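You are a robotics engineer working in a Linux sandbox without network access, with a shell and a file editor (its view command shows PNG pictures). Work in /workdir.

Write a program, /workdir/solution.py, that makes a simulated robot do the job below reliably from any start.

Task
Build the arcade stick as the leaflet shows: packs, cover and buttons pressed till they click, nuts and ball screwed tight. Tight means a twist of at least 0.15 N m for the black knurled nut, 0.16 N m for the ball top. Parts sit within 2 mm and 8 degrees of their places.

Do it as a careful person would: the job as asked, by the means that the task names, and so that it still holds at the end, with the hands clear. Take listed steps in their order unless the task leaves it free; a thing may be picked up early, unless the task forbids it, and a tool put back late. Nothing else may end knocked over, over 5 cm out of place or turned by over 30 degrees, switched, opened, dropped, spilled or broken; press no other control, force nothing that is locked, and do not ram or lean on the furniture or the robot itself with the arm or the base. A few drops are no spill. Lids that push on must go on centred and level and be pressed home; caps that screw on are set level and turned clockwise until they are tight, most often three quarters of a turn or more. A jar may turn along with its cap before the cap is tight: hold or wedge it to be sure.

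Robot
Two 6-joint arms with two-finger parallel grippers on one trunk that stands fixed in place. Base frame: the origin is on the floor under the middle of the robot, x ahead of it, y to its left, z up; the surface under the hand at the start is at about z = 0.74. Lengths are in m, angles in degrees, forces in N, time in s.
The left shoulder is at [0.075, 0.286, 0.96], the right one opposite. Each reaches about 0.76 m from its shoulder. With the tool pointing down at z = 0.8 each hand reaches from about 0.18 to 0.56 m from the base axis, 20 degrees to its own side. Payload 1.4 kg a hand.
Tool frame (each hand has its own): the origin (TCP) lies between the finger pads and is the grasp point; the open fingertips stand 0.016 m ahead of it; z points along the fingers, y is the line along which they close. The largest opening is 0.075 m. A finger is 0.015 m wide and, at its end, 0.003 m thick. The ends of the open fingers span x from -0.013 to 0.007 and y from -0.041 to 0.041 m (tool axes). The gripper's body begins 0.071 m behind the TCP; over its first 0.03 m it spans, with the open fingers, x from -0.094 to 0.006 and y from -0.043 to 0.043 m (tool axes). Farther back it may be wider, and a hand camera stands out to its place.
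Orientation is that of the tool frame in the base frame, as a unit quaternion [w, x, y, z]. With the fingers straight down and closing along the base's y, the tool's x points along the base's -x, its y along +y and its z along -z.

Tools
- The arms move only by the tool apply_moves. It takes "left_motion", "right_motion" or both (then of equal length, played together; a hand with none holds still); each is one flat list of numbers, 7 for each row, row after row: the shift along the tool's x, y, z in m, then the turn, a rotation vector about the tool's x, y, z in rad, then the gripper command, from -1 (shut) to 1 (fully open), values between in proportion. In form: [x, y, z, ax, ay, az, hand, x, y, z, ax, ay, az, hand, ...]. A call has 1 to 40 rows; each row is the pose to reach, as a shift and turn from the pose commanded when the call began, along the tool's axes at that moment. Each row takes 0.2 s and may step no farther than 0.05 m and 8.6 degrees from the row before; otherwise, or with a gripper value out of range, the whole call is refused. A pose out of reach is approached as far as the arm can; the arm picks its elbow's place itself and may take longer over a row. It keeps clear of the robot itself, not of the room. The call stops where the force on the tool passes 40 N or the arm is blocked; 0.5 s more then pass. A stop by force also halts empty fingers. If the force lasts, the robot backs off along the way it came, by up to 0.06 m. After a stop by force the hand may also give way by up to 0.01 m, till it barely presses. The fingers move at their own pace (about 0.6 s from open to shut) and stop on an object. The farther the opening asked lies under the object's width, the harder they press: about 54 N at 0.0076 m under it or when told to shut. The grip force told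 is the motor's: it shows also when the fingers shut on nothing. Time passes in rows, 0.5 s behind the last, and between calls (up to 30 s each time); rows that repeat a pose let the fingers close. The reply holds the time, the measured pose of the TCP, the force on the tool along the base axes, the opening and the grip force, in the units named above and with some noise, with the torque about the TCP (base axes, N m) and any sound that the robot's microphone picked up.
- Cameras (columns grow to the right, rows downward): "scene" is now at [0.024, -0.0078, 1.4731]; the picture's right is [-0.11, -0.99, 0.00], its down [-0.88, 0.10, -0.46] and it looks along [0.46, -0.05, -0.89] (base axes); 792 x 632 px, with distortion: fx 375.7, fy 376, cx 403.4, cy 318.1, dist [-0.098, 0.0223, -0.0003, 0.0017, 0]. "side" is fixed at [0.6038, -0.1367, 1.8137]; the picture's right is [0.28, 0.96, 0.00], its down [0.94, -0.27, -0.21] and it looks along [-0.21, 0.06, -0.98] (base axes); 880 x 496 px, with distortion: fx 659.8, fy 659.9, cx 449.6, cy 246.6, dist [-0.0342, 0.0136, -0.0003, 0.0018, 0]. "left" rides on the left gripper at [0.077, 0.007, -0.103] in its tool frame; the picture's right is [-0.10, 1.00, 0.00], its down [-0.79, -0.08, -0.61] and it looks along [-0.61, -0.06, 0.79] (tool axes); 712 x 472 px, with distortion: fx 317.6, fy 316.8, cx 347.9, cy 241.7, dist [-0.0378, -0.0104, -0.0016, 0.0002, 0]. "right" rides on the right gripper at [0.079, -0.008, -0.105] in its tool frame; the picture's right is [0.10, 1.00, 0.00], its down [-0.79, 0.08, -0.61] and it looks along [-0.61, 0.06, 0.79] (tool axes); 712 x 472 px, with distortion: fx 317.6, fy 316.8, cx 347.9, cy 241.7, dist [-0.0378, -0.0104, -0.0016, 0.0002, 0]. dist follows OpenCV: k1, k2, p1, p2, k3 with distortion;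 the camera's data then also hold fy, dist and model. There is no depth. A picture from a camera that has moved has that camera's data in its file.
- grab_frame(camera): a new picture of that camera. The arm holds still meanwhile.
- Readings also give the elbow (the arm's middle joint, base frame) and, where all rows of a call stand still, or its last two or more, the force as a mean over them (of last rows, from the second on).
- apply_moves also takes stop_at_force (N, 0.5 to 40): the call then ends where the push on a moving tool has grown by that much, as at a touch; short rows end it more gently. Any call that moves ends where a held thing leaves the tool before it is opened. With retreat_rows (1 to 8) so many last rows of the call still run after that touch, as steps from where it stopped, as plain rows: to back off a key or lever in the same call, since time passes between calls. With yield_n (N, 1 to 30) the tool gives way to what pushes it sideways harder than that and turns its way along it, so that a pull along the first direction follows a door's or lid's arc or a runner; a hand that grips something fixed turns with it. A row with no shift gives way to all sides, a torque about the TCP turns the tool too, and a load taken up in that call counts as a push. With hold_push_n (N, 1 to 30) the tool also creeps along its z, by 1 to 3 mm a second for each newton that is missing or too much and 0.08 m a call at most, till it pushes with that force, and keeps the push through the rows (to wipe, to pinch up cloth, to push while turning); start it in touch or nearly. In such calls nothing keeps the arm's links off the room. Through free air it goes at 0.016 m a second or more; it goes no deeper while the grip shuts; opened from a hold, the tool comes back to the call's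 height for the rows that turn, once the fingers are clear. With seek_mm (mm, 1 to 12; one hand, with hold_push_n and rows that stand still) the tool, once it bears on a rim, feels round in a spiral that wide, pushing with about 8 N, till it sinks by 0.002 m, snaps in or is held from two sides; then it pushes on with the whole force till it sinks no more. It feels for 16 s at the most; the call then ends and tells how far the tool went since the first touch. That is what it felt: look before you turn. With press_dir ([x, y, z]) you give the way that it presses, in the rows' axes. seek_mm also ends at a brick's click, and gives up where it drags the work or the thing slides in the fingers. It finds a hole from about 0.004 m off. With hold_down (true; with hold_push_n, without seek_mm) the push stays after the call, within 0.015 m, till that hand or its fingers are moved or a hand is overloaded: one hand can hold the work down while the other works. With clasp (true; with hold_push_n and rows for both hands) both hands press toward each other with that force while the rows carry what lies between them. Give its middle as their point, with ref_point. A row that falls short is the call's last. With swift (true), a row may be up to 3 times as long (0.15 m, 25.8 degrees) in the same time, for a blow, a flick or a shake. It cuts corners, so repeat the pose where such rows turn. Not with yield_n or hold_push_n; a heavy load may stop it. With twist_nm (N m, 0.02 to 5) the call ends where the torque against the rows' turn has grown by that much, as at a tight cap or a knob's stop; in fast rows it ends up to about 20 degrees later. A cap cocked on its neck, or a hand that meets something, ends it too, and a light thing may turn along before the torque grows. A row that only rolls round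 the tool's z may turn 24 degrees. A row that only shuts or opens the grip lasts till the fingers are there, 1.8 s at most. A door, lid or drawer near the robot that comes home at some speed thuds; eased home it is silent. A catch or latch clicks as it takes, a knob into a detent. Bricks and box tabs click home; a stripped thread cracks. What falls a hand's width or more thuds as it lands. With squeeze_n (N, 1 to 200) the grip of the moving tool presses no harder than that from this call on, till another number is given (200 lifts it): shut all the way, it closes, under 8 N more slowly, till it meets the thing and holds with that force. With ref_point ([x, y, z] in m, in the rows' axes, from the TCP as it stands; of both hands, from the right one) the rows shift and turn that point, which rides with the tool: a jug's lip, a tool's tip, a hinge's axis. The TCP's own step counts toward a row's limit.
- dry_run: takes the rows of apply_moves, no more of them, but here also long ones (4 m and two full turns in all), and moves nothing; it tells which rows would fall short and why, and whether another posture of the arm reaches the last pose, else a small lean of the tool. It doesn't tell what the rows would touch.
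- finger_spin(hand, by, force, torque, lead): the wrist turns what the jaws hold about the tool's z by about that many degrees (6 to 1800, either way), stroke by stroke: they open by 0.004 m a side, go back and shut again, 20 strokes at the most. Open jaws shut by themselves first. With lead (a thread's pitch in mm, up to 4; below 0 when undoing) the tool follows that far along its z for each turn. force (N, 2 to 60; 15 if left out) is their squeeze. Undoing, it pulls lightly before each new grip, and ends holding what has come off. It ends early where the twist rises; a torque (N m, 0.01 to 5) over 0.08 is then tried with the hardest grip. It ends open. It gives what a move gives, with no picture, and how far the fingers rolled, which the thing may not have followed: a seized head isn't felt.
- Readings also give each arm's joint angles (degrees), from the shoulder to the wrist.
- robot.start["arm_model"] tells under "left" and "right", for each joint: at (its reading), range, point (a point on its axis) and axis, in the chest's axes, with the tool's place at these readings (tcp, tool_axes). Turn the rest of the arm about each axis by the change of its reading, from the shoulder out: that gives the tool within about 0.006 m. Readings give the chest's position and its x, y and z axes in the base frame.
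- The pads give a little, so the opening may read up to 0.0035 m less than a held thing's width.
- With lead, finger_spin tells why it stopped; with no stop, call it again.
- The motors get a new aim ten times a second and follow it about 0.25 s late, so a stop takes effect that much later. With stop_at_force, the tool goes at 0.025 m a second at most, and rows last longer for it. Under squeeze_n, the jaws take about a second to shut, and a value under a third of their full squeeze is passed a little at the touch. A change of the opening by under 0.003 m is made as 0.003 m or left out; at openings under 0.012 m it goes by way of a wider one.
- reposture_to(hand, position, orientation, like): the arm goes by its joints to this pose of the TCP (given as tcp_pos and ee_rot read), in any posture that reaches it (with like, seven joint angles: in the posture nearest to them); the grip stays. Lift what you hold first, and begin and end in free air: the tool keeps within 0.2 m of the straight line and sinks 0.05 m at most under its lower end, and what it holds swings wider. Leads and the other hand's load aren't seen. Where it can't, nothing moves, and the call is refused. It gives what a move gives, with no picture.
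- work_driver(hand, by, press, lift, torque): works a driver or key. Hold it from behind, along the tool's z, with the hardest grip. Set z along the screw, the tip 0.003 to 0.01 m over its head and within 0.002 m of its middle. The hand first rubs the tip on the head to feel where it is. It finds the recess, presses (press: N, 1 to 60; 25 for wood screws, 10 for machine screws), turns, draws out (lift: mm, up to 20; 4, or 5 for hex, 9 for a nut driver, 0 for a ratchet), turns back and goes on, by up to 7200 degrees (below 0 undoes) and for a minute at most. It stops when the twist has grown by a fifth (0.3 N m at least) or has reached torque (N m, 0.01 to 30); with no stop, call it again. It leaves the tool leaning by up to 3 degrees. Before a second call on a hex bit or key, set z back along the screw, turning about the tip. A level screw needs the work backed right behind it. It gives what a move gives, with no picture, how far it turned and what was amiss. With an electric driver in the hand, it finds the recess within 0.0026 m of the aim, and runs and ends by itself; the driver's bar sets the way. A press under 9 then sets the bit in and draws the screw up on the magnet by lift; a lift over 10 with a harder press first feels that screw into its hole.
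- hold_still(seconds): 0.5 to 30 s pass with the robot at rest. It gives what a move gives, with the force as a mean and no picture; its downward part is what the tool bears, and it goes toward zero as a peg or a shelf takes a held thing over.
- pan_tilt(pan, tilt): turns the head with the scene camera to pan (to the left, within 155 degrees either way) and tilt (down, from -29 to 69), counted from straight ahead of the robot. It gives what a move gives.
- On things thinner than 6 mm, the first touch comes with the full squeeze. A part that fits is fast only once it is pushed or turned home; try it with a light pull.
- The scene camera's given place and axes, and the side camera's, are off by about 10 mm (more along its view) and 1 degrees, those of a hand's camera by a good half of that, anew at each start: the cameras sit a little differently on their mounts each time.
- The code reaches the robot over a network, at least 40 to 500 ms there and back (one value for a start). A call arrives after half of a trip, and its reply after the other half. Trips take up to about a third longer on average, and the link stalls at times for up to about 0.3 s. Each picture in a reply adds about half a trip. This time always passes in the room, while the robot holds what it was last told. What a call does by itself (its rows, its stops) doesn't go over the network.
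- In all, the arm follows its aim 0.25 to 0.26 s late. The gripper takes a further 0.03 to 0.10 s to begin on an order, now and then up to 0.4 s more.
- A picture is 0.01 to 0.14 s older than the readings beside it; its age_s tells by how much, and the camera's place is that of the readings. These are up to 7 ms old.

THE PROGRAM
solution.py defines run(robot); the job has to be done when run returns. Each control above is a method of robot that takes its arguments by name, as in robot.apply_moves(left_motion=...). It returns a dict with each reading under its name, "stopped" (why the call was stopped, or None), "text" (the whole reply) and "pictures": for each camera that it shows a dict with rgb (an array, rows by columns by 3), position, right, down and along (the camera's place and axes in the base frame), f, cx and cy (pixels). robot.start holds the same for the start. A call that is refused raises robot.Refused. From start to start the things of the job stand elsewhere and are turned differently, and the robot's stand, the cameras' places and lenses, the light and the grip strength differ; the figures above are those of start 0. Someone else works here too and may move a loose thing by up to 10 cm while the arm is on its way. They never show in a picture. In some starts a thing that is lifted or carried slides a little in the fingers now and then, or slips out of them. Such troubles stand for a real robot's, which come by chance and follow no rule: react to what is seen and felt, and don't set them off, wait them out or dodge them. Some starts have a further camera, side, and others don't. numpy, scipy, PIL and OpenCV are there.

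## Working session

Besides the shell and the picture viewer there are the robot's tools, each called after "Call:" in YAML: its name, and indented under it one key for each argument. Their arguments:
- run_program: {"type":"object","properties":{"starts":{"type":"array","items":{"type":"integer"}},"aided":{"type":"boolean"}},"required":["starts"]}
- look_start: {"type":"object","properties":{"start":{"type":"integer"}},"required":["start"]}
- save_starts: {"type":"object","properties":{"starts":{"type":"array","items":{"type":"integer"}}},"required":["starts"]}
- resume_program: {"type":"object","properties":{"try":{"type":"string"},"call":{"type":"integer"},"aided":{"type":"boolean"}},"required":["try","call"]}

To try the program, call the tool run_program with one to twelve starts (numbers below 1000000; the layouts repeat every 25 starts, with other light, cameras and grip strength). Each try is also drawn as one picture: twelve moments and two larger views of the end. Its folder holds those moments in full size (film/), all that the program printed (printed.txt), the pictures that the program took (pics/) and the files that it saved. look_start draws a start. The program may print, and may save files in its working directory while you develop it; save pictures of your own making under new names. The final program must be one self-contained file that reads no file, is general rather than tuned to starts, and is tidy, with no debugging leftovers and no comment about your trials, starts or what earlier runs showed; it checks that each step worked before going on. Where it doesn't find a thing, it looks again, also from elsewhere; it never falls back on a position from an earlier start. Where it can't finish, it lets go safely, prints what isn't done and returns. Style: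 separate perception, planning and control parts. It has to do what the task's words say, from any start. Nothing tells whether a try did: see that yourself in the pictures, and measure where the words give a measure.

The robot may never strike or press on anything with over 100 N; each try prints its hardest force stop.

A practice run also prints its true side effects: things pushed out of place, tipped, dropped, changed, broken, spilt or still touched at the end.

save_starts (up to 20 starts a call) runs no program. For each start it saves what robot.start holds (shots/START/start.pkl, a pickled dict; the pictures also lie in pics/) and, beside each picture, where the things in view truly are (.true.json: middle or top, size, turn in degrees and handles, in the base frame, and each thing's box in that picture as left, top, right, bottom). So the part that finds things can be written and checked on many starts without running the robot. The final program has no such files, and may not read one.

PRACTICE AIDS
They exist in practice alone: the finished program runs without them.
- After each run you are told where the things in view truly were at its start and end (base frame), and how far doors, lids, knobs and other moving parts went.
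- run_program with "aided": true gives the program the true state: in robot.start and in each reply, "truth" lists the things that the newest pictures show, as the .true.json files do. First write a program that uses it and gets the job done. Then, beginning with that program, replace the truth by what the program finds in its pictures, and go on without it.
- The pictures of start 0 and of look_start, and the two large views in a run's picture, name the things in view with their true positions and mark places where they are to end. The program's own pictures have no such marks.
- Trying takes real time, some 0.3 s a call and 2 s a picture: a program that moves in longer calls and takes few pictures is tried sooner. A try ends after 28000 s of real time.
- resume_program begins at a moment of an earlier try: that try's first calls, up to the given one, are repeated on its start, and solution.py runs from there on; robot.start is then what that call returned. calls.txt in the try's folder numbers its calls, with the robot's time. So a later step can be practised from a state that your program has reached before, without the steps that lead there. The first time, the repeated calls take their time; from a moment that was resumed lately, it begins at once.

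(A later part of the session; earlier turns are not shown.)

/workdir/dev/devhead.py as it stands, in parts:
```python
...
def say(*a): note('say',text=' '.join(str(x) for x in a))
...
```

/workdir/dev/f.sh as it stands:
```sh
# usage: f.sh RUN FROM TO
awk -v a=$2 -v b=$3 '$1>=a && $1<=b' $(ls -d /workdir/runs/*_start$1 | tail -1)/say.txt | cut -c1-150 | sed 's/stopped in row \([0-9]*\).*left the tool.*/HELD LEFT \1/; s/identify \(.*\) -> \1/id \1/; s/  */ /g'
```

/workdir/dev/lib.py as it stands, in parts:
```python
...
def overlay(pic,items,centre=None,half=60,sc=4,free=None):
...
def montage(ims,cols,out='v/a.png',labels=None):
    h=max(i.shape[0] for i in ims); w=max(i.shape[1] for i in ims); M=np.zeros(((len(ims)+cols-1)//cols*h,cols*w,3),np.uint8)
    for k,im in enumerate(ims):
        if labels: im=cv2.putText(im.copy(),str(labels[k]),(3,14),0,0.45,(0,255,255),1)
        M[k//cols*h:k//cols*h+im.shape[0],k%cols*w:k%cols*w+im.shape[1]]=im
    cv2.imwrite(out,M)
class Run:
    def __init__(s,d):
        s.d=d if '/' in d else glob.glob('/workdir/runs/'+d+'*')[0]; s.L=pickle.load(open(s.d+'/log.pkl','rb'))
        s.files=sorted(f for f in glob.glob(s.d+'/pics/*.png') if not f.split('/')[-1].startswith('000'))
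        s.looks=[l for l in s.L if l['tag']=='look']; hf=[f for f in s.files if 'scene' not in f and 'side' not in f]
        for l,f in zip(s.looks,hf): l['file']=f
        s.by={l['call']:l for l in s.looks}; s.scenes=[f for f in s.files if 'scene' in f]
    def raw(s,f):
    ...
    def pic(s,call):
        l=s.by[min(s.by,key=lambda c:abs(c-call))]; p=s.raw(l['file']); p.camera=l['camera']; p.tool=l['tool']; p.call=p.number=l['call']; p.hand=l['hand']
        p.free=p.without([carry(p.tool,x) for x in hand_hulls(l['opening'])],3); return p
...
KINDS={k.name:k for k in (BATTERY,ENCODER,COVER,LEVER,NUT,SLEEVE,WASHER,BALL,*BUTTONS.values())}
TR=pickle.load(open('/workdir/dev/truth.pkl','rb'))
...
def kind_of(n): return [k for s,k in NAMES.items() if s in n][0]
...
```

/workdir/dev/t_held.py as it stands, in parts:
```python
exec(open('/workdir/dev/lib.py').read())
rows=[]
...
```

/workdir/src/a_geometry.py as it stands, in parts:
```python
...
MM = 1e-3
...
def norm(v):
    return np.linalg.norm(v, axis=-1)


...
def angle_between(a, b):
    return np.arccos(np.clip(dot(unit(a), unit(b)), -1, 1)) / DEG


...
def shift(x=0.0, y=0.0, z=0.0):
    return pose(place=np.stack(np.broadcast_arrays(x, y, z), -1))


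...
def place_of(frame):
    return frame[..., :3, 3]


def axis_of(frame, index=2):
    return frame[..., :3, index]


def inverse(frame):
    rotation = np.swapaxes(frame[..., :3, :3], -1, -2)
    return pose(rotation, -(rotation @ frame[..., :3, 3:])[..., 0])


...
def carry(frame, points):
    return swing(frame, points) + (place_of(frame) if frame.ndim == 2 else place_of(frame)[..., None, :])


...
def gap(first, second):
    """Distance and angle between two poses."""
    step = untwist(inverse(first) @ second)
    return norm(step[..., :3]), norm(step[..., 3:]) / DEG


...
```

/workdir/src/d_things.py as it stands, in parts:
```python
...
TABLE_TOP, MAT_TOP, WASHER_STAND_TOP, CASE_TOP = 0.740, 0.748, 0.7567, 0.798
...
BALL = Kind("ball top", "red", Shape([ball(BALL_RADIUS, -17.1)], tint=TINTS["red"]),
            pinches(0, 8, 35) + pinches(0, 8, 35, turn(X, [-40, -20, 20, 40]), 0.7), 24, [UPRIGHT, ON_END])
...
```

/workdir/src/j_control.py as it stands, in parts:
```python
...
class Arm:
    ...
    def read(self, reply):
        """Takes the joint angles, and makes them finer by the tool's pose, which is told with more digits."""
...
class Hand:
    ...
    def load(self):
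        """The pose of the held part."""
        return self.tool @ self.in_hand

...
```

```bash
cd /workdir && python3 - <<'E'
s=open('dev/lib.py').read()
s=s.replace("s.looks=[l for l in s.L if l['tag']=='look'];","s.looks=[l for l in s.L if l['tag'] in('look','extra')]; s.truths={l['call']:l['truth'] for l in s.L if l['tag']=='truth'};")
s=s.replace("s.by={l['call']:l for l in s.looks}","s.looks=[l for l in s.looks if l['tag']=='look']; s.by={l['call']:l for l in s.looks}")
open('dev/lib.py','w').write(s)
E
ls runs/014_start351/pics | head -8; ls runs/014_start351/pics/*.png | wc -l;  ls runs/014_start354/pics/*.png | wc -l; python3 - <<'E'
exec(open('/workdir/dev/lib.py').read())
ims=[];lab=[]
for s,c in [(351,116),(351,195),(351,247),(355,248),(358,776),(352,683)]:
    r=Run('014_start%d'%s); print(len(r.looks),len(r.files)); l=[l for l in r.L if l['tag']=='held' and l['number']==c][0]; p=r.pic(c); k=KINDS[l['kind']]
    for f in (l['before'],l['frame']): ims.append(overlay(p,[(k.shape,f)],place_of(l['before']),50,3,p.free)); lab.append((s,c))
montage(ims,4,labels=lab)
E
```

```text
000_left.json
000_left.png
000_right.json
000_right.png
000_scene.json
000_scene.png
000_side.json
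000_side.png
177
801
164 173
164 173
164 173
535 543
379 414
401 417
```

View /workdir/v/a.png

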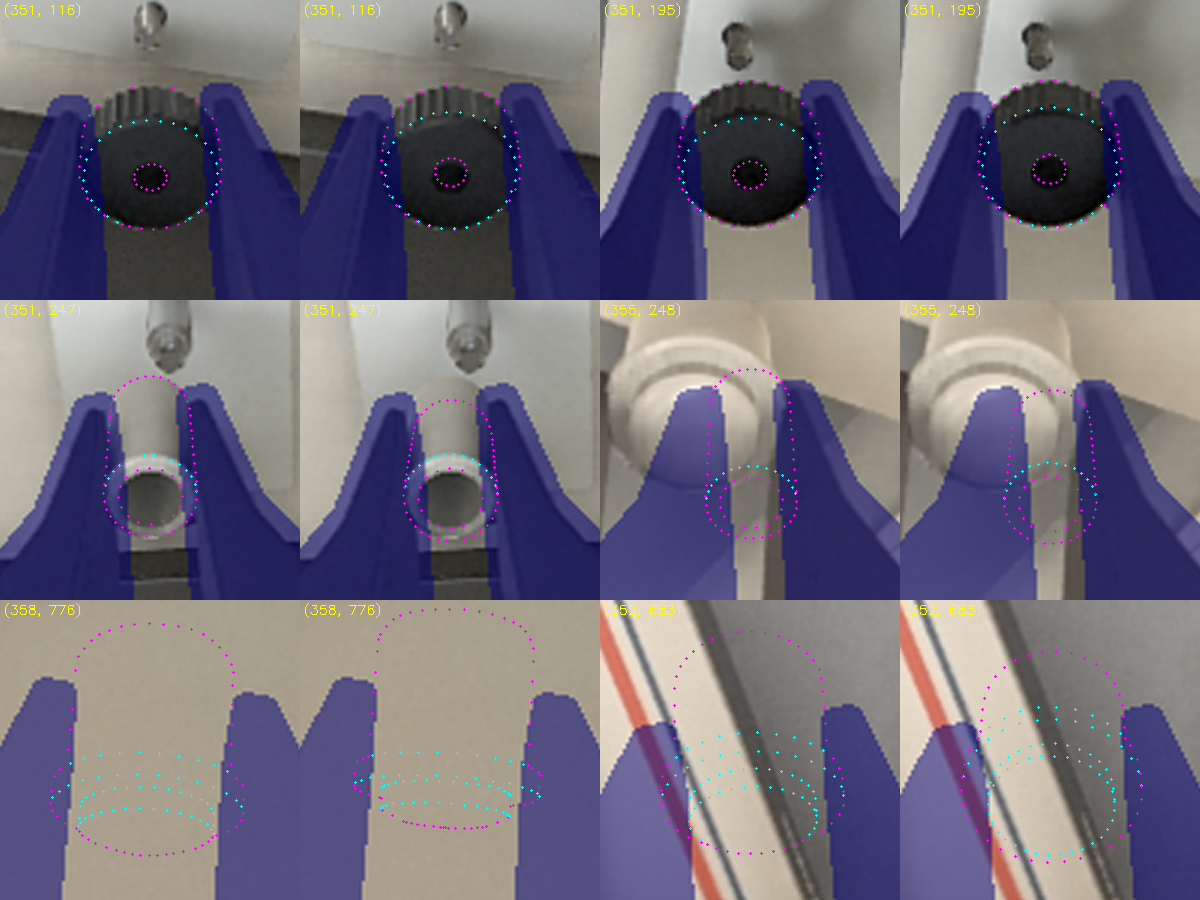

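```bash
cd /workdir && sed -i "s|s.files=sorted(f for f in glob.glob(s.d+'/pics/\*.png') if not f.split('/')\[-1\].startswith('000'))|s.files=sorted((f for f in glob.glob(s.d+'/pics/*.png') if not f.split('/')[-1].startswith('000')),key=lambda f:int(f.split('/')[-1].split('_')[0]))|" dev/lib.py; ls runs/014_start355/pics/*.png | sed -n '5,12p;100,104p'; python3 - <<'E'
exec(open('/workdir/dev/lib.py').read())
for s in range(350,362):
    r=Run('014_start%d'%s); bad=[l['call'] for l in r.looks if abs(np.array(json.load(open(l['file'][:-4]+'.json'))['position'])-place_of(l['told'])).max()>1e-3]
    print(s,len(r.looks),len([l for l in r.L if l['tag']=='extra']),len(r.files)-len(r.scenes),len(bad),bad[:3])
E
```

```text
runs/014_start355/pics/007_scene.png
runs/014_start355/pics/010_left.png
runs/014_start355/pics/012_left.png
runs/014_start355/pics/014_left.png
runs/014_start355/pics/017_left.png
runs/014_start355/pics/019_left.png
runs/014_start355/pics/022_left.png
runs/014_start355/pics/026_right.png
runs/014_start355/pics/1287_left.png
runs/014_start355/pics/1292_left.png
runs/014_start355/pics/1296_left.png
runs/014_start355/pics/1300_left.png
runs/014_start355/pics/130_left.png
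350 539 24 563 0 []
351 164 8 172 0 []
352 401 10 411 0 []
353 217 16 233 0 []
354 773 23 796 0 []
355 535 7 542 0 []
356 263 4 267 0 []
357 585 32 617 0 []
358 379 31 410 0 []
359 389 10 399 0 []
360 193 9 202 0 []
361 461 11 472 0 []
```

```bash
cd /workdir && cat >> dev/lib.py <<'E'
def to_mine(r):
    W=[l for l in r.L if l['tag']=='case'][0]['case']; s=int(r.d.split('start')[-1])%25; w=[t for t in TR[s] if 'washer' in t['name']][0]['centre']
    return W@inverse(shift(w[0]+.066,w[1]-.255,CASE_TOP))
MOVED={'350':283,'354':594,'355':214,'356':163}
E
cat > dev/t_slide.py <<'E'
exec(open('/workdir/dev/lib.py').read())
A={}
for d in sorted(glob.glob('/workdir/runs/'+sys.argv[1]+'*')):
    r=Run(d); M=to_mine(r); seq=[]
    for l in r.L:
        if l['call']>MOVED.get(d[-3:],1e9): break
        if l['tag']=='say' and l['text'].startswith('gripped'): seq=[]
        if l['tag']=='say' and l['text'].startswith('lowered'): seq=None
        if l['tag']=='held' and seq is not None:
            k=KINDS[l['kind']]; T=[t for t in r.truths.get(l['number'],[]) if kind_of(t['name']) is k and norm(np.array(t['centre'])-place_of(l['frame']))<.04]
            if not T: continue
            tool=r.by[l['number']]['tool']; c=carry(M,np.array(T[0]['centre'])); loc=carry(inverse(tool),c)/MM; seq.append(loc)
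            b,a=(carry(inverse(tool),place_of(l[x]))/MM for x in('before','frame')); sw=gap(l['before'],l['frame'])[1]
            if len(seq)==2:
                if abs(seq[1]-seq[0]).max()>3: print(d[-3:],l['number'],k.name,'moved',seq[1]-seq[0],'est',a-b)
                if sw<5 and sw0<5: A.setdefault(k.name.split()[-1],[]).append(np.r_[b0-loc,a-loc])
            b0,sw0=b,sw
for k,v in A.items(): v=np.array(v); print(k,len(v),'pick err mean',v.mean(0)[:3],'sd',v.std(0)[:3],' fitted mean',v.mean(0)[3:],'sd',v.std(0)[3:])
E
python3 dev/t_slide.py 014; bash dev/f.sh 358 160 215 | grep -v "views 1.*slant [345]" | tail -32
```

```text
358 1245 red button moved [ 3.98 -0.91 -0.78] est [-0.37 -0.05  0.51]
358 1293 green button moved [ 3.87 -1.05 -0.98] est [ 0.26  0.   -0.34]
359 867 yellow button moved [-4.17 -0.28  1.39] est [ 0.28 -0.22 -0.63]
361 297 shaft sleeve moved [-0.37 -3.09 -0.26] est [-1.99  0.09 -1.38]
361 323 shaft sleeve moved [2.66 4.3  0.22] est [-0.11 -0.03  0.4 ]
361 354 dust washer moved [ 2.94 -3.26 -0.19] est [ 0.13 -0.16 -0.19]
361 731 white button moved [-3.57 -1.27 -0.61] est [ 0.04  0.01 -0.29]
pack 12 pick err mean [ 0.05 -0.13 -0.47] sd [0.73 0.37 0.62]  fitted mean [-0.39 -0.1   0.03] sd [0.75 0.37 0.49]
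encoder 12 pick err mean [ 0.22 -0.08 -0.35] sd [0.5  0.33 0.8 ]  fitted mean [-0.1  -0.07 -0.08] sd [0.37 0.36 0.55]
cover 10 pick err mean [-0.83 -0.18  0.37] sd [1.8  0.52 0.69]  fitted mean [-0.28 -0.03  0.69] sd [0.79 0.45 0.37]
unit 12 pick err mean [ 0.07 -0.21  0.04] sd [0.73 0.28 0.55]  fitted mean [ 0.02 -0.22 -0.34] sd [0.32 0.31 0.42]
nut 11 pick err mean [-0.05 -0.02  0.63] sd [0.63 0.6  1.  ]  fitted mean [-0.53  0.02  0.46] sd [1.09 0.63 1.69]
sleeve 9 pick err mean [-0.18 -0.3   0.34] sd [0.8  1.03 0.84]  fitted mean [-0.35 -0.3   0.02] sd [0.75 1.07 0.38]
washer 9 pick err mean [-0.15  0.01  0.33] sd [1.25 0.82 1.23]  fitted mean [-0.62 -0.03  0.17] sd [0.84 0.78 0.85]
top 8 pick err mean [ 0.43 -0.57  0.17] sd [1.42 0.8  0.64]  fitted mean [-0.12 -0.56  1.06] sd [0.47 0.84 0.88]
button 67 pick err mean [ 0.02 -0.29  0.09] sd [1.47 0.7  0.93]  fitted mean [ 0.31 -0.3  -0.62] sd [1.26 0.7  0.96]
174 376s MISHAP the bay cover is no longer where it was
176 380s GAVE UP carry_out
176 380s ===== 3 lever unit cpu 29
180 384s id lever unit views 2 score 1.52 tilt 0 slant 48 [ 0.09 -0.33 -0.41] [607.9 178.14 782.37]
180 384s take lever unit left cost 1.0 lean 23 width 0.009000000000000001 skew 0
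182 386s id lever unit views 3 score 1.63 tilt 1 slant 43 [ 0.36 0.45 -0.28] [608.26 178.58 782.09]
183 392s at grasp [ 3.34 -1.35 2.55 -0.38 -0.39 -0.38]
184 395s at grasp [ 3.37 -2.93 3.11 -0.43 -0.46 -0.47]
185 398s at grasp [ 3.53 -2.04 3.02 -0.28 -0.51 -0.29]
186 399s gripped 0.0079 56.8 0.009000000000000001
187 400s MISHAP the lever unit has left the fingers
188 401s >> apply_moves HELD LEFT 1
190 404s ===== 3 lever unit cpu 30
195 410s id lever unit views 1 score 2.92 tilt 0 slant 15 [-2.08 -3.37 0.31] [609.69 177.11 782.81]
197 412s id lever unit views 2 score 1.38 tilt 0 slant 50 [-0.06 -0.12 -0.52] [609.63 176.99 782.29]
197 412s take lever unit left cost 1.1 lean 23 width 0.009000000000000001 skew 0
199 415s id lever unit views 3 score 1.65 tilt 0 slant 44 [-0.02 0.02 0.14] [609.6 177.01 782.42]
200 420s at grasp [ 1.15 0.77 1.58 -0.04 -0.06 0.11]
201 423s at grasp [-0.44 0.47 0.73 -0.03 0.16 0.18]
202 424s gripped 0.0079 57.7 0.009000000000000001
204 426s held lever unit evidence 1.09 (1.09) support 0.58 190 [ 0.42 0.01 -1.23 0.08 0.2 -0.05]
204 426s hover cost 0.6 lean 23
206 429s held lever unit evidence 0.88 (0.88) support 0.54 191 [ 0.5 0.31 -0.44 0.29 -0.7 0.15]
207 435s lowered to 19.7 [-2.18 -1.44 13.22 0.27 0.32 -0.26] [-6.7, 2.9, -2.4]
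208 440s lowered to 8.3 [-1.5 -0.36 5.32 0.08 0.47 -0.03] [1.8, -1.5, -1.3]
209 445s lowered to -3.0 [-0.47 -0.32 1.09 -0.24 0.05 -0.02] [3.7, -2.3, 4.7]
213 450s seated lever unit evidence 0.70 support 0.44 259 [ 0.53 0. 0.59 -0.57 -0.19 0.13]
213 450s SEATED lever unit
213 450s truth [([0.524, 0.002, 0.806], -90.0, 0)]
213 450s done lever unit fast False
213 450s ===== 4 knurled nut cpu 32
215 453s id knurled nut views 1 score 0.20 tilt 42 slant 20 [-17.73 -2.33 -5.79] [363.57 90.18 749.21]
```

```bash
cd /workdir && python3 - <<'E'
import pickle,numpy as np
R=pickle.load(open('/tmp/held.pkl','rb'))
print([(r[1],round(r[4]),round(r[5]),r[6]) for r in R if r[0]=='351' and 430<r[1]<475])
# true tilt after failed insertions vs believed
for nm in ('button','nut','sleeve','washer'):
    x=[(r[0],r[1],r[3],round(r[4]),r[6]) for r in R if nm in r[2] and r[3]==1 and abs(r[4]-r[6])>3.5]; print(nm,'first look off',len(x),'of',sum(nm in r[2] and r[3]==1 for r in R),x[:30])
E
bash dev/f.sh 353 28 135 | grep -E "cover|=====|MISH"
```

```text
[(439, 1, 1, 7), (441, 1, 10, 7), (443, 1, 1, 12), (448, 0, 19, 12), (450, 1, 1, 30), (455, 1, 1, 31), (460, 1, 0, 32), (465, 1, 1, 32), (470, 1, 1, 32)]
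button first look off 17 of 372 [('351', 439, 1, 1, 7), ('352', 1181, 1, 8, 21), ('353', 510, 1, 4, 0), ('355', 1288, 1, 1, 9), ('355', 1369, 1, 1, 6), ('355', 1538, 1, 4, 0), ('355', 1676, 1, 4, 0), ('355', 1968, 1, 5, 0), ('355', 2335, 1, 1, 5), ('357', 649, 1, 0, 89), ('357', 959, 1, 1, 7), ('357', 1353, 1, 1, 7), ('357', 1533, 1, 4, 0), ('359', 865, 1, 18, 14), ('361', 621, 1, 0, 6), ('361', 813, 1, 0, 88), ('361', 829, 1, 84, 78)]
nut first look off 2 of 31 [('354', 215, 1, 1, 9), ('359', 182, 1, 84, 90)]
sleeve first look off 0 of 23 []
washer first look off 3 of 14 [('358', 528, 1, 1, 5), ('359', 242, 1, 0, 7), ('361', 352, 1, 2, 6)]
31 47s ===== 0 battery pack cpu 6
51 89s ===== 1 encoder cpu 10
55 96s MISHAP the encoder is no longer where it was
57 100s ===== 1 encoder cpu 14
74 135s ===== 2 bay cover cpu 18
77 140s id bay cover views 1 score 0.74 tilt 0 slant 23 [2.77 1.25 0. ] [361.49 264.32 755. ]
79 143s id bay cover views 1 score 0.46 tilt 0 slant 32 [ 1.91 2.09 -0.02] [360.63 265.17 754.98]
86 154s id bay cover views 1 score 0.09 tilt 0 slant 30 [ 20.91 -18.56 -0.01] [415.07 14.42 804.99]
89 164s id bay cover views 1 score 0.31 tilt 20 slant 36 [-33.11 38.8 -46.12] [361.05 71.78 758.88]
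94 174s id bay cover views 1 score 0.20 tilt 0 slant 65 [ 31.49 -27.78 -0.02] [804.28 82.44 746.98]
96 176s id bay cover views 1 score 0.55 tilt 0 slant 72 [ 3.06 -30.3 -0.01] [775.85 79.92 746.99]
117 207s id bay cover views 1 score 0.35 tilt 0 slant 20 [20.11 4.36 0.02] [484.91 36.27 805.02]
120 216s id bay cover views 1 score 0.23 tilt 8 slant 33 [10.49 10.09 -0.19] [475.29 42. 804.81]
124 222s id bay cover views 1 score 0.42 tilt 0 slant 22 [-6.36 32.45 -0. ] [540.92 184.91 755. ]
126 225s id bay cover views 1 score 0.38 tilt 0 slant 63 [ 26.57 -50.14 -0.02] [573.84 102.32 754.98]
130 231s id bay cover views 1 score 0.56 tilt 0 slant 38 [ 19.02 -43.41 8.02] [356.1 264.19 755.02]
132 234s id bay cover views 1 score 0.91 tilt 8 slant 23 [ 27.67 -39.27 1.28] [364.76 268.32 748.28]
134 238s id bay cover views 2 score 0.48 tilt 8 slant 32 [ 0.08 -0.12 0.05] [364.83 268.2 748.33]
134 238s id bay cover views 1 score 0.56 tilt 10 slant 35 [-9.4 -2.87 5.49] [355.36 265.46 753.77]
```

```bash
cd /workdir && cat > dev/t_fits.py <<'E'
exec(open('/workdir/dev/lib.py').read())
# list identify results near true parts: score, error
for d in sorted(glob.glob('/workdir/runs/'+sys.argv[1]+'*')):
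    r=Run(d); M=to_mine(r); out=[]
    for l in r.L:
        if l['call']>MOVED.get(d[-3:],1e9): break
        if l['tag']=='fit' and sys.argv[2] in l['kind']:
            k=KINDS[l['kind']]; T=[t for t in r.truths.get(l['number'],[]) if kind_of(t['name']) is k and norm(np.array(t['centre'])-place_of(l['before']))<.035]
            if T:
                e=norm(carry(M,np.array(T[0]['centre']))-place_of(l['frame']))/MM; te=abs(angle_between(axis_of(l['frame']),Z)-T[0]['tilt'])
                if len(sys.argv)<4 or l['score']<float(sys.argv[3]) or e>4 or te>8 and k is not BALL: out.append('%d:%s%.2f/%d e%.0f t%.0f'%(l['number'],l['kind'][:2]+' ' if len(sys.argv)>3 else '',l['score'],l['views'],e,te))
    print(d[-3:],'  '.join(out[:14]))
E
python3 dev/t_fits.py 014 cover; python3 - <<'E'
exec(open('/workdir/dev/lib.py').read())
ims=[];lab=[]
for s,c in [(353,77),(353,79),(351,70),(358,174)]:
    r=Run('014_start%d'%s); l=[l for l in r.L if l['tag']=='fit' and l['number']==c][0]; p=r.pic(c); k=KINDS[l['kind']]
    ims.append(overlay(p,[(k.shape,l['frame'])],place_of(l['frame']),150,2,p.free)); lab.append((s,c))
montage(ims,2,labels=lab)
E
```

```text
350 100:1.58/1 e1 t1  102:0.63/2 e1 t1  102:0.37/1 e38 t0  105:1.69/1 e2 t1  107:1.09/2 e3 t1  109:1.05/3 e2 t1
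351 70:0.97/1 e2 t15  72:1.08/2 e1 t0  74:1.15/3 e0 t0
352 86:0.69/1 e1 t0  88:0.60/1 e8 t6  128:0.69/1 e2 t0  130:0.83/1 e6 t5  160:0.65/1 e0 t0  162:0.62/1 e8 t6  188:0.65/1 e3 t0  190:0.80/1 e6 t7  215:0.65/1 e0 t0  217:0.59/1 e8 t6  243:0.58/1 e3 t0  245:0.79/1 e7 t6  275:0.61/1 e0 t0  277:0.59/1 e7 t6
353 77:0.74/1 e3 t0  79:0.46/1 e2 t0  134:0.48/2 e10 t8  134:0.56/1 e4 t10  146:0.84/2 e16 t0  148:0.20/3 e15 t0  148:0.61/1 e2 t0  152:0.99/1 e0 t0  154:1.01/2 e1 t1  156:0.49/3 e1 t1  156:0.43/1 e6 t7  160:0.84/1 e0 t0  162:0.61/1 e5 t7  227:1.63/1 e0 t1
354 87:1.59/1 e0 t1  89:0.62/2 e0 t1  89:0.27/1 e23 t0  92:1.73/1 e4 t5  94:1.87/2 e2 t0  97:0.58/3 e2 t0  97:0.33/1 e16 t0  101:1.53/1 e1 t2  103:0.57/2 e1 t1  103:0.43/1 e44 t5  106:1.70/1 e4 t6  109:1.65/2 e1 t1  111:0.97/3 e1 t1
355 68:1.60/1 e0 t1  70:1.32/2 e1 t1  72:1.13/3 e0 t1
356 69:1.61/1 e1 t1  71:1.09/2 e1 t1  73:0.89/3 e1 t1
357 52:1.78/1 e1 t1  77:1.58/1 e1 t1  79:0.82/2 e0 t1  81:0.87/3 e0 t1
358 106:1.37/1 e2 t1  108:1.00/2 e1 t0  110:0.72/3 e0 t0  154:1.13/1 e7 t3  156:1.34/2 e0 t0  158:0.41/3 e0 t1  158:0.23/1 e31 t0  162:1.05/1 e10 t3  164:1.16/2 e3 t2  166:0.56/3 e1 t3  166:0.24/1 e31 t0  170:1.07/1 e11 t3  172:1.35/2 e1 t0  174:0.50/3 e0 t0
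359 68:1.61/1 e1 t1  70:0.92/2 e1 t1  72:1.00/3 e2 t1
360 80:0.91/1 e3 t6  82:1.35/2 e6 t1  84:0.74/3 e6 t1
361 54:0.71/1 e6 t4  70:1.62/1 e1 t1  72:1.11/2 e1 t1  74:1.01/3 e1 t1
```

View /workdir/v/a.png

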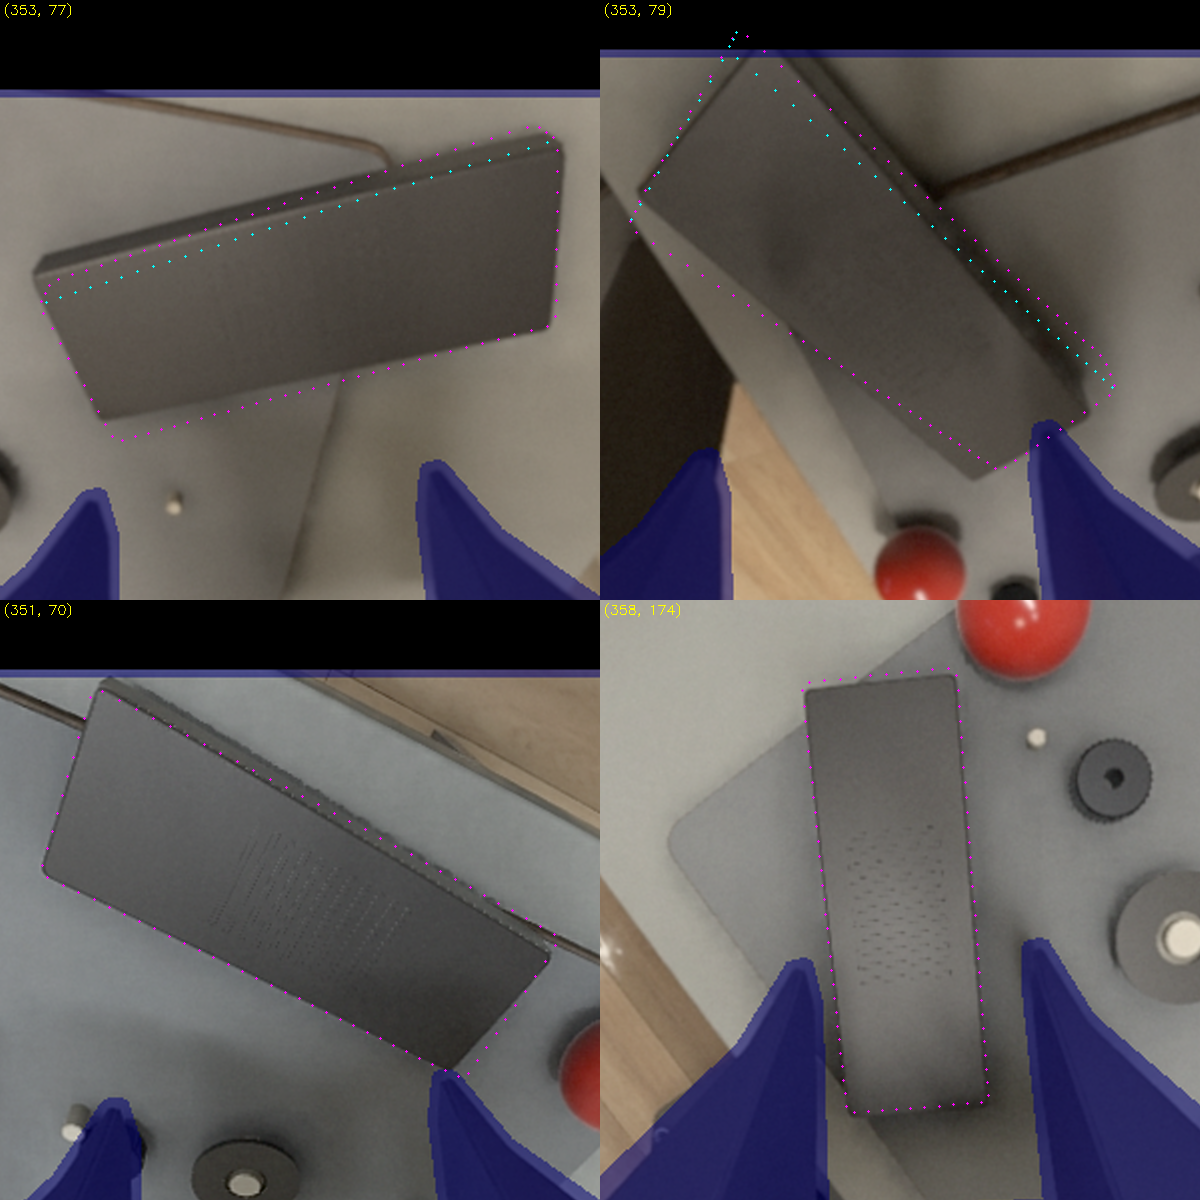

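```bash
cd /workdir && for k in pack encoder lever nut sleeve washer ball white orange red yellow green blue; do echo "--- $k"; python3 dev/t_fits.py 014 $k 0.85 | awk 'NF>1' | cut -c1-230; done
```

```text
--- pack
350 36:ba 1.25/2 e6 t69
--- encoder
353 55:en 0.47/2 e1 t0  55:en 0.70/1 e8 t176
--- lever
353 124:le 0.73/1 e17 t1
356 34:le 1.18/1 e8 t1
360 116:le 0.96/1 e7 t3
--- nut
352 378:kn 1.27/1 e4 t3
355 180:kn 0.70/2 e1 t3
359 108:kn 1.74/2 e5 t85  169:kn 1.51/2 e6 t75  173:kn 1.75/1 e5 t83
360 141:kn 0.56/2 e11 t47  141:kn 0.45/1 e3 t42  159:kn 0.63/2 e11 t47  159:kn 0.28/1 e2 t47  171:kn 0.76/1 e0 t1  177:kn 0.74/2 e1 t1  185:kn 0.74/2 e10 t50  193:kn 0.49/2 e8 t43  193:kn 0.66/1 e37 t1  207:kn 0.69/2 e11 t47  215:
361 200:kn 0.81/2 e1 t5
--- sleeve
352 507:sh 1.16/1 e5 t5
353 124:sh 0.71/1 e15 t2
357 99:sh 0.76/1 e3 t7
358 381:sh 0.84/3 e1 t0  391:sh 0.84/2 e1 t0
361 108:sh 1.11/1 e5 t5  291:sh 0.73/2 e1 t0  317:sh 0.53/2 e1 t0
--- washer
352 72:du 0.46/1 e4 t0
353 59:du 0.92/1 e6 t20
357 34:du 1.25/1 e6 t18
359 52:du 1.02/1 e8 t10
361 289:du 1.12/1 e5 t4  338:du 0.81/3 e2 t2  346:du 0.77/2 e3 t2
--- ball
351 70:ba 1.67/1 e5 t1
361 363:ba 1.60/1 e7 t1  371:ba 1.55/2 e4 t0  375:ba 1.62/1 e6 t1  381:ba 1.63/1 e7 t2
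--- white
351 524:wh 1.55/2 e5 t4
357 201:wh 0.91/1 e10 t85  524:wh 0.84/2 e1 t0  526:wh 0.74/3 e1 t0  583:wh 0.76/3 e1 t0  597:wh 0.79/2 e1 t0  601:wh 0.74/3 e1 t0  617:wh 0.72/3 e2 t1  633:wh 0.67/3 e1 t0  637:wh 0.72/3 e1 t0  691:wh 0.76/3 e1 t0  1021:wh 0.71/3
358 720:wh 0.54/2 e1 t0  720:wh 0.76/1 e4 t3  726:wh 0.81/2 e2 t3  730:wh 0.76/3 e1 t0  764:wh 0.72/3 e1 t0  770:wh 0.75/3 e1 t0  786:wh 0.77/3 e1 t0  806:wh 0.84/3 e1 t0  808:wh 0.72/3 e1 t0  818:wh 0.85/3 e3 t0  1173:wh 0.39/2 e
361 408:wh 0.83/3 e2 t0
--- orange
357 725:or 0.80/2 e2 t0  933:or 0.80/3 e3 t1
--- red
--- yellow
353 778:ye 0.69/3 e1 t0
--- green
352 762:gr 1.58/1 e2 t16  1171:gr 1.37/1 e2 t16  1175:gr 1.24/3 e3 t13
--- blue
```

```bash
cd /workdir && grep -ho "heard.*" runs/014*/say.txt | sort | uniq -c; grep -h ">>" runs/014*/say.txt | sed 's/^[0-9]* [0-9]*s *>> //; s/[0-9.]\+/N/g' | cut -c1-150 | sort | uniq -c | sort -rn | head -14; python3 - <<'E'
import glob,re,numpy as np
for d in sorted(glob.glob('/workdir/runs/014*')):
    out=''
    for l in open(d+'/say.txt'):
        if '=====' in l: name=l.split()[4][:4]
        if ' screw ' in l: p=l.split(); out+='\n  %s %s %s sw%s ln%s: '%(d[-3:],name,p[3][0],p[5][:-2],p[7])
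        if ' stroke lag' in l:
            g=re.findall(r'\[([^\]]*)\]',l); lag=[float(x) for x in g[0].split()]; tz=float(g[1].split(',')[2]); w=float(re.search(r'work (\S+)',l).group(1)); op=float(l.split(']')[3].split('[')[0])
            out+='%.0f/%.0f%s '%(w*100,tz*100,'' if op>.018 else '!')
        if 'left the tool' in l and '>>' in l and out: out+='H '
    print(re.sub(r'\n[^\n]*: H $','',out,flags=re.M).replace('\n\n','\n')[:1500])
E
```

```text
      1 heard: pop
    105 heard: snap
      1 heard: thud
      1 heard: thud, thud
     97 apply_moves None heard: snap
     51 apply_moves stopped in row N (left hand): the held thing left the tool; the commanded pose is now the measured one 
      5 apply_moves stopped in row N (left hand): the arm was blocked; the commanded pose is now the measured one heard: snap
      2 apply_moves stopped in row N (right hand): the held thing left the tool; the commanded pose is now the measured one 
      1 apply_moves stopped in row N (right hand): the arm was blocked; the commanded pose is now the measured one heard: snap
      1 apply_moves stopped in row N (right hand): the arm was blocked (hand on something outside); the commanded pose is now the measured one heard: snap
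      1 apply_moves stopped in row N (left hand): the held thing left the tool; the commanded pose is now the measured one heard: thud
      1 apply_moves stopped in row N (left hand): the force on the tool passed its limit at N N (the readings are from after the stop); the commanded pose is 
      1 apply_moves stopped in row N (left hand): the arm was blocked; the commanded pose is now the measured one 
      1 apply_moves stopped in row N (left hand): the arm was blocked (hand on something outside); the commanded pose is now the measured one heard: snap
      1 apply_moves None right hand out of reach, approached as far as the arm can: row N (row N: the arm is stretched; short by N m and N degrees)
      1 apply_moves None right hand out of reach, approached as far as the arm can: row N (row N: the arm can't take that pose from this posture; short by N m
      1 apply_moves None left hand out of reach, approached as far as the arm can: row N (row N: the arm can't take that pose from this posture; short by N m 
      1 apply_moves None heard: thud, thud

  350 knur l sw210 ln0: 89/5 93/11 95/7 78/4 79/3 69/1 66/0 74/8 103/1 93/48 H 
  350 knur r sw230 ln7: 29/8! 31/6! 34/7! 24/6! 24/2! 31/15! 28/11! 39/11! 34/13! 33/14! 34/9! 35/9! 36/6! 39/10! 37/12! 32/15! 33/12! 31/14! 34/13! 32/12! 
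  350 ball r sw235 ln0: 56/2! 36/6! 34/4! 42/7! 46/3! 47/3! 49/3! 41/7! 52/8! 45/3! 26/1! 55/6! 21/3! 46/7! 60/5! 63/8! 

  351 knur l sw230 ln0: 42/1 33/5 21/4 33/7 43/6 40/8 45/5 19/6 73/27 H 
  351 knur l sw230 ln0: 64/30 H 
  351 knur l sw230 ln8: 16/6 15/5 19/-1 23/5 24/4 21/3 22/8 20/4 13/5 36/14 37/15 
  351 ball l sw240 ln0: 55/10 66/8 54/4 57/9 48/7 47/6 61/5 52/2 H 

  352 knur l sw230 ln8: 14/8 26/1 22/4 19/2 20/8 22/7 31/3 27/4 67/48 38/21 37/17 
  352 knur l sw230 ln8: 16/5 24/7 21/4 20/9 19/2 20/7 17/5 12/4 23/4 54/35 63/40 
  352 ball l sw235 ln0: 41/4 26/6 43/5 62/6 82/7 51/9 58/5 60/3 96/27 H 

  353 knur r sw140 ln30: 87/4 586/4 134/9! -4/7! 296/5! 71/6! 232/-1! 163/6! -38/7! 86/8! 81/11! 234/6! 273/9! -86/6! 348/2! 164/3! 268/-1! 255/5! 
  353 knur r sw230 ln8: 19/7 21/6 29/5 13/-2 22/7 16/6 32/8 23/11 61/46 68/47 73/38 
  353 ball r sw155 ln15: 17/4 106/6 57/8 67/5 60/8 83/5 105/7 45/7 28/7 217/6 -61/4 137/7 116/5 129/28 164/18 140/24 

  354 knur l sw140 ln23: -287/3! -453/8! -454/12! -337/6! -532/7! -178/11! -350/13! -265/10! -94/8! -348/7! -24/9! -715/7! -375/12! -242/12! -134/4! -283/10! -211/9! -300/0! 
  354 knur l sw230 ln8: 28/4 21/-2 30/3 33/6 39/2 33/-1 22/0 36/4 66/35 57/25 H 
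  354 ball l sw185 ln15: 52/12 82/4! 74/9! 78/3! 121/-1! 69/3! 116/5! 82/2! 86/5! 96/6! 141/2! 72/2! 95/1! 6/2! 39/2! 68/6! 65/6! 154/2! -11/7! 121/6! 51/2! 99/5! 97/3! H 

  355 knur l sw225 ln0: 46/4 56/10 36/2 42/6 68/4 60/7 44/9 49/4 61/9 92/34 H 
  355 knur l sw230 ln8: 17/7 11/8 19/7 23/9 23/5 24/9 24/7 20/2 14/10 52/36 62/45 

  356 knur l sw220 ln0: 61/4 59/7 53/10 55/10 68/5 81/1 77/5 38/0 75/32 69/25 H 
  356 knur l sw220 ln0: 70/18 H 

  357 knur l sw115 ln30: 332/8 320/4 309/9 395/3 270/5 167/6 556/8 330/6 530/1 188/8 562/8 174/8 371/7 351/10 545/9 484/7 329/9 485/8 440/27 341/22 320/31 240/28 267/28 H 
  357 knur l sw115 ln30: 251/39 329/32 292/31 258/45 470/43 225/42 178/38 502/40 417/35 
  357 knur l sw230 ln8: 24/3 30/3 26/4 25/1 28/4 25/7 21/5 36/4 24/9 54/14 42/12 
  357 ball l sw140 ln23: 141/8 50/4 212/6 135/4 334/8 137/7 165/12 172/3 240/7 95/7 293/6 56/5 42/3 111/6 144/22 181/26 H 
  357 ball l sw140 ln23: 4/19 313/27 H 
  357 ball l sw140 ln23: 160/19 368/28 95/29 154/33 H 

  358 knur l sw85 ln30: 117/9 277/9 340/4 280/6 179/8 346/10 532/9 482/8 451/8 420/9 383/8 421/8 279/8 402/8 311/9 287/2 398/8 315/10 448/6 347/0 330/4 162/10 478/8 276/11 457/16 431/48 524/50 405/54 605/52 
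  358 knur l sw200 ln15: 52/6 98/1 71/7 58/6 -28/6 84/4 12/6 71/2 98/6 120/5 150/30 165/32 84/37 
  358 ball l sw135 ln38: 193/7 358/9 471/6 427/7 426/6 416/7 333/9 294/6 126/7 271/8 393/8 463/9 691/5 443/9 183/7 327/29 71/5 196/6 369/13 387/18 H 
  358 ball l sw135 ln38: 460/15 464/26 253/24 251/28 260/14 413/23 238/13 369/27 367/18 

  359 knur l sw220 ln0: 45/5 74/2 47/6 59/4 34/6 63/0 70/3 36/6 88/21 H 
  359 knur l sw220 ln0: 96/58 H 
  359 ball l sw235 ln0: 61/7 51/3 55/12 32/9 59/8 64/9 50/6 39/6 66/28 H 
  359 ball l sw235 ln0: 64/28 80/28 71/29 H 
  359 ball l sw235 ln0: 57/22 64/22 H 

  360 knur l sw230 ln8: 17/6 22/5 16/5 24/9 28/3 17/7 21/3 23/8 21/7 29/12 34/17 36/21 40/22 54/24 
  360 ball l sw235 ln0: 44/9 49/8 62/5 53/7 24/8 53/8 47/7 63/9 80/36 H 
  360 ball l sw235 ln0: H H 

  361 knur l sw230 ln0: 68/2 64/7 58/5 65/5 41/6 34/9 34/5 45/6 28/5 H 
  361 knur l sw230 ln0: 69/24 H 
  361 knur l sw230 ln0: 71/17 H 
  361 knur l sw230 ln8: 9/5 18/7 18/9 10/8 20/9 19/6 18/6 12/3 17/6 46/11 H 
  361 knur l sw230 ln8: 29/18 40/21 H 
  361 knur l sw230 ln8: 31/15 34/19 H 
```

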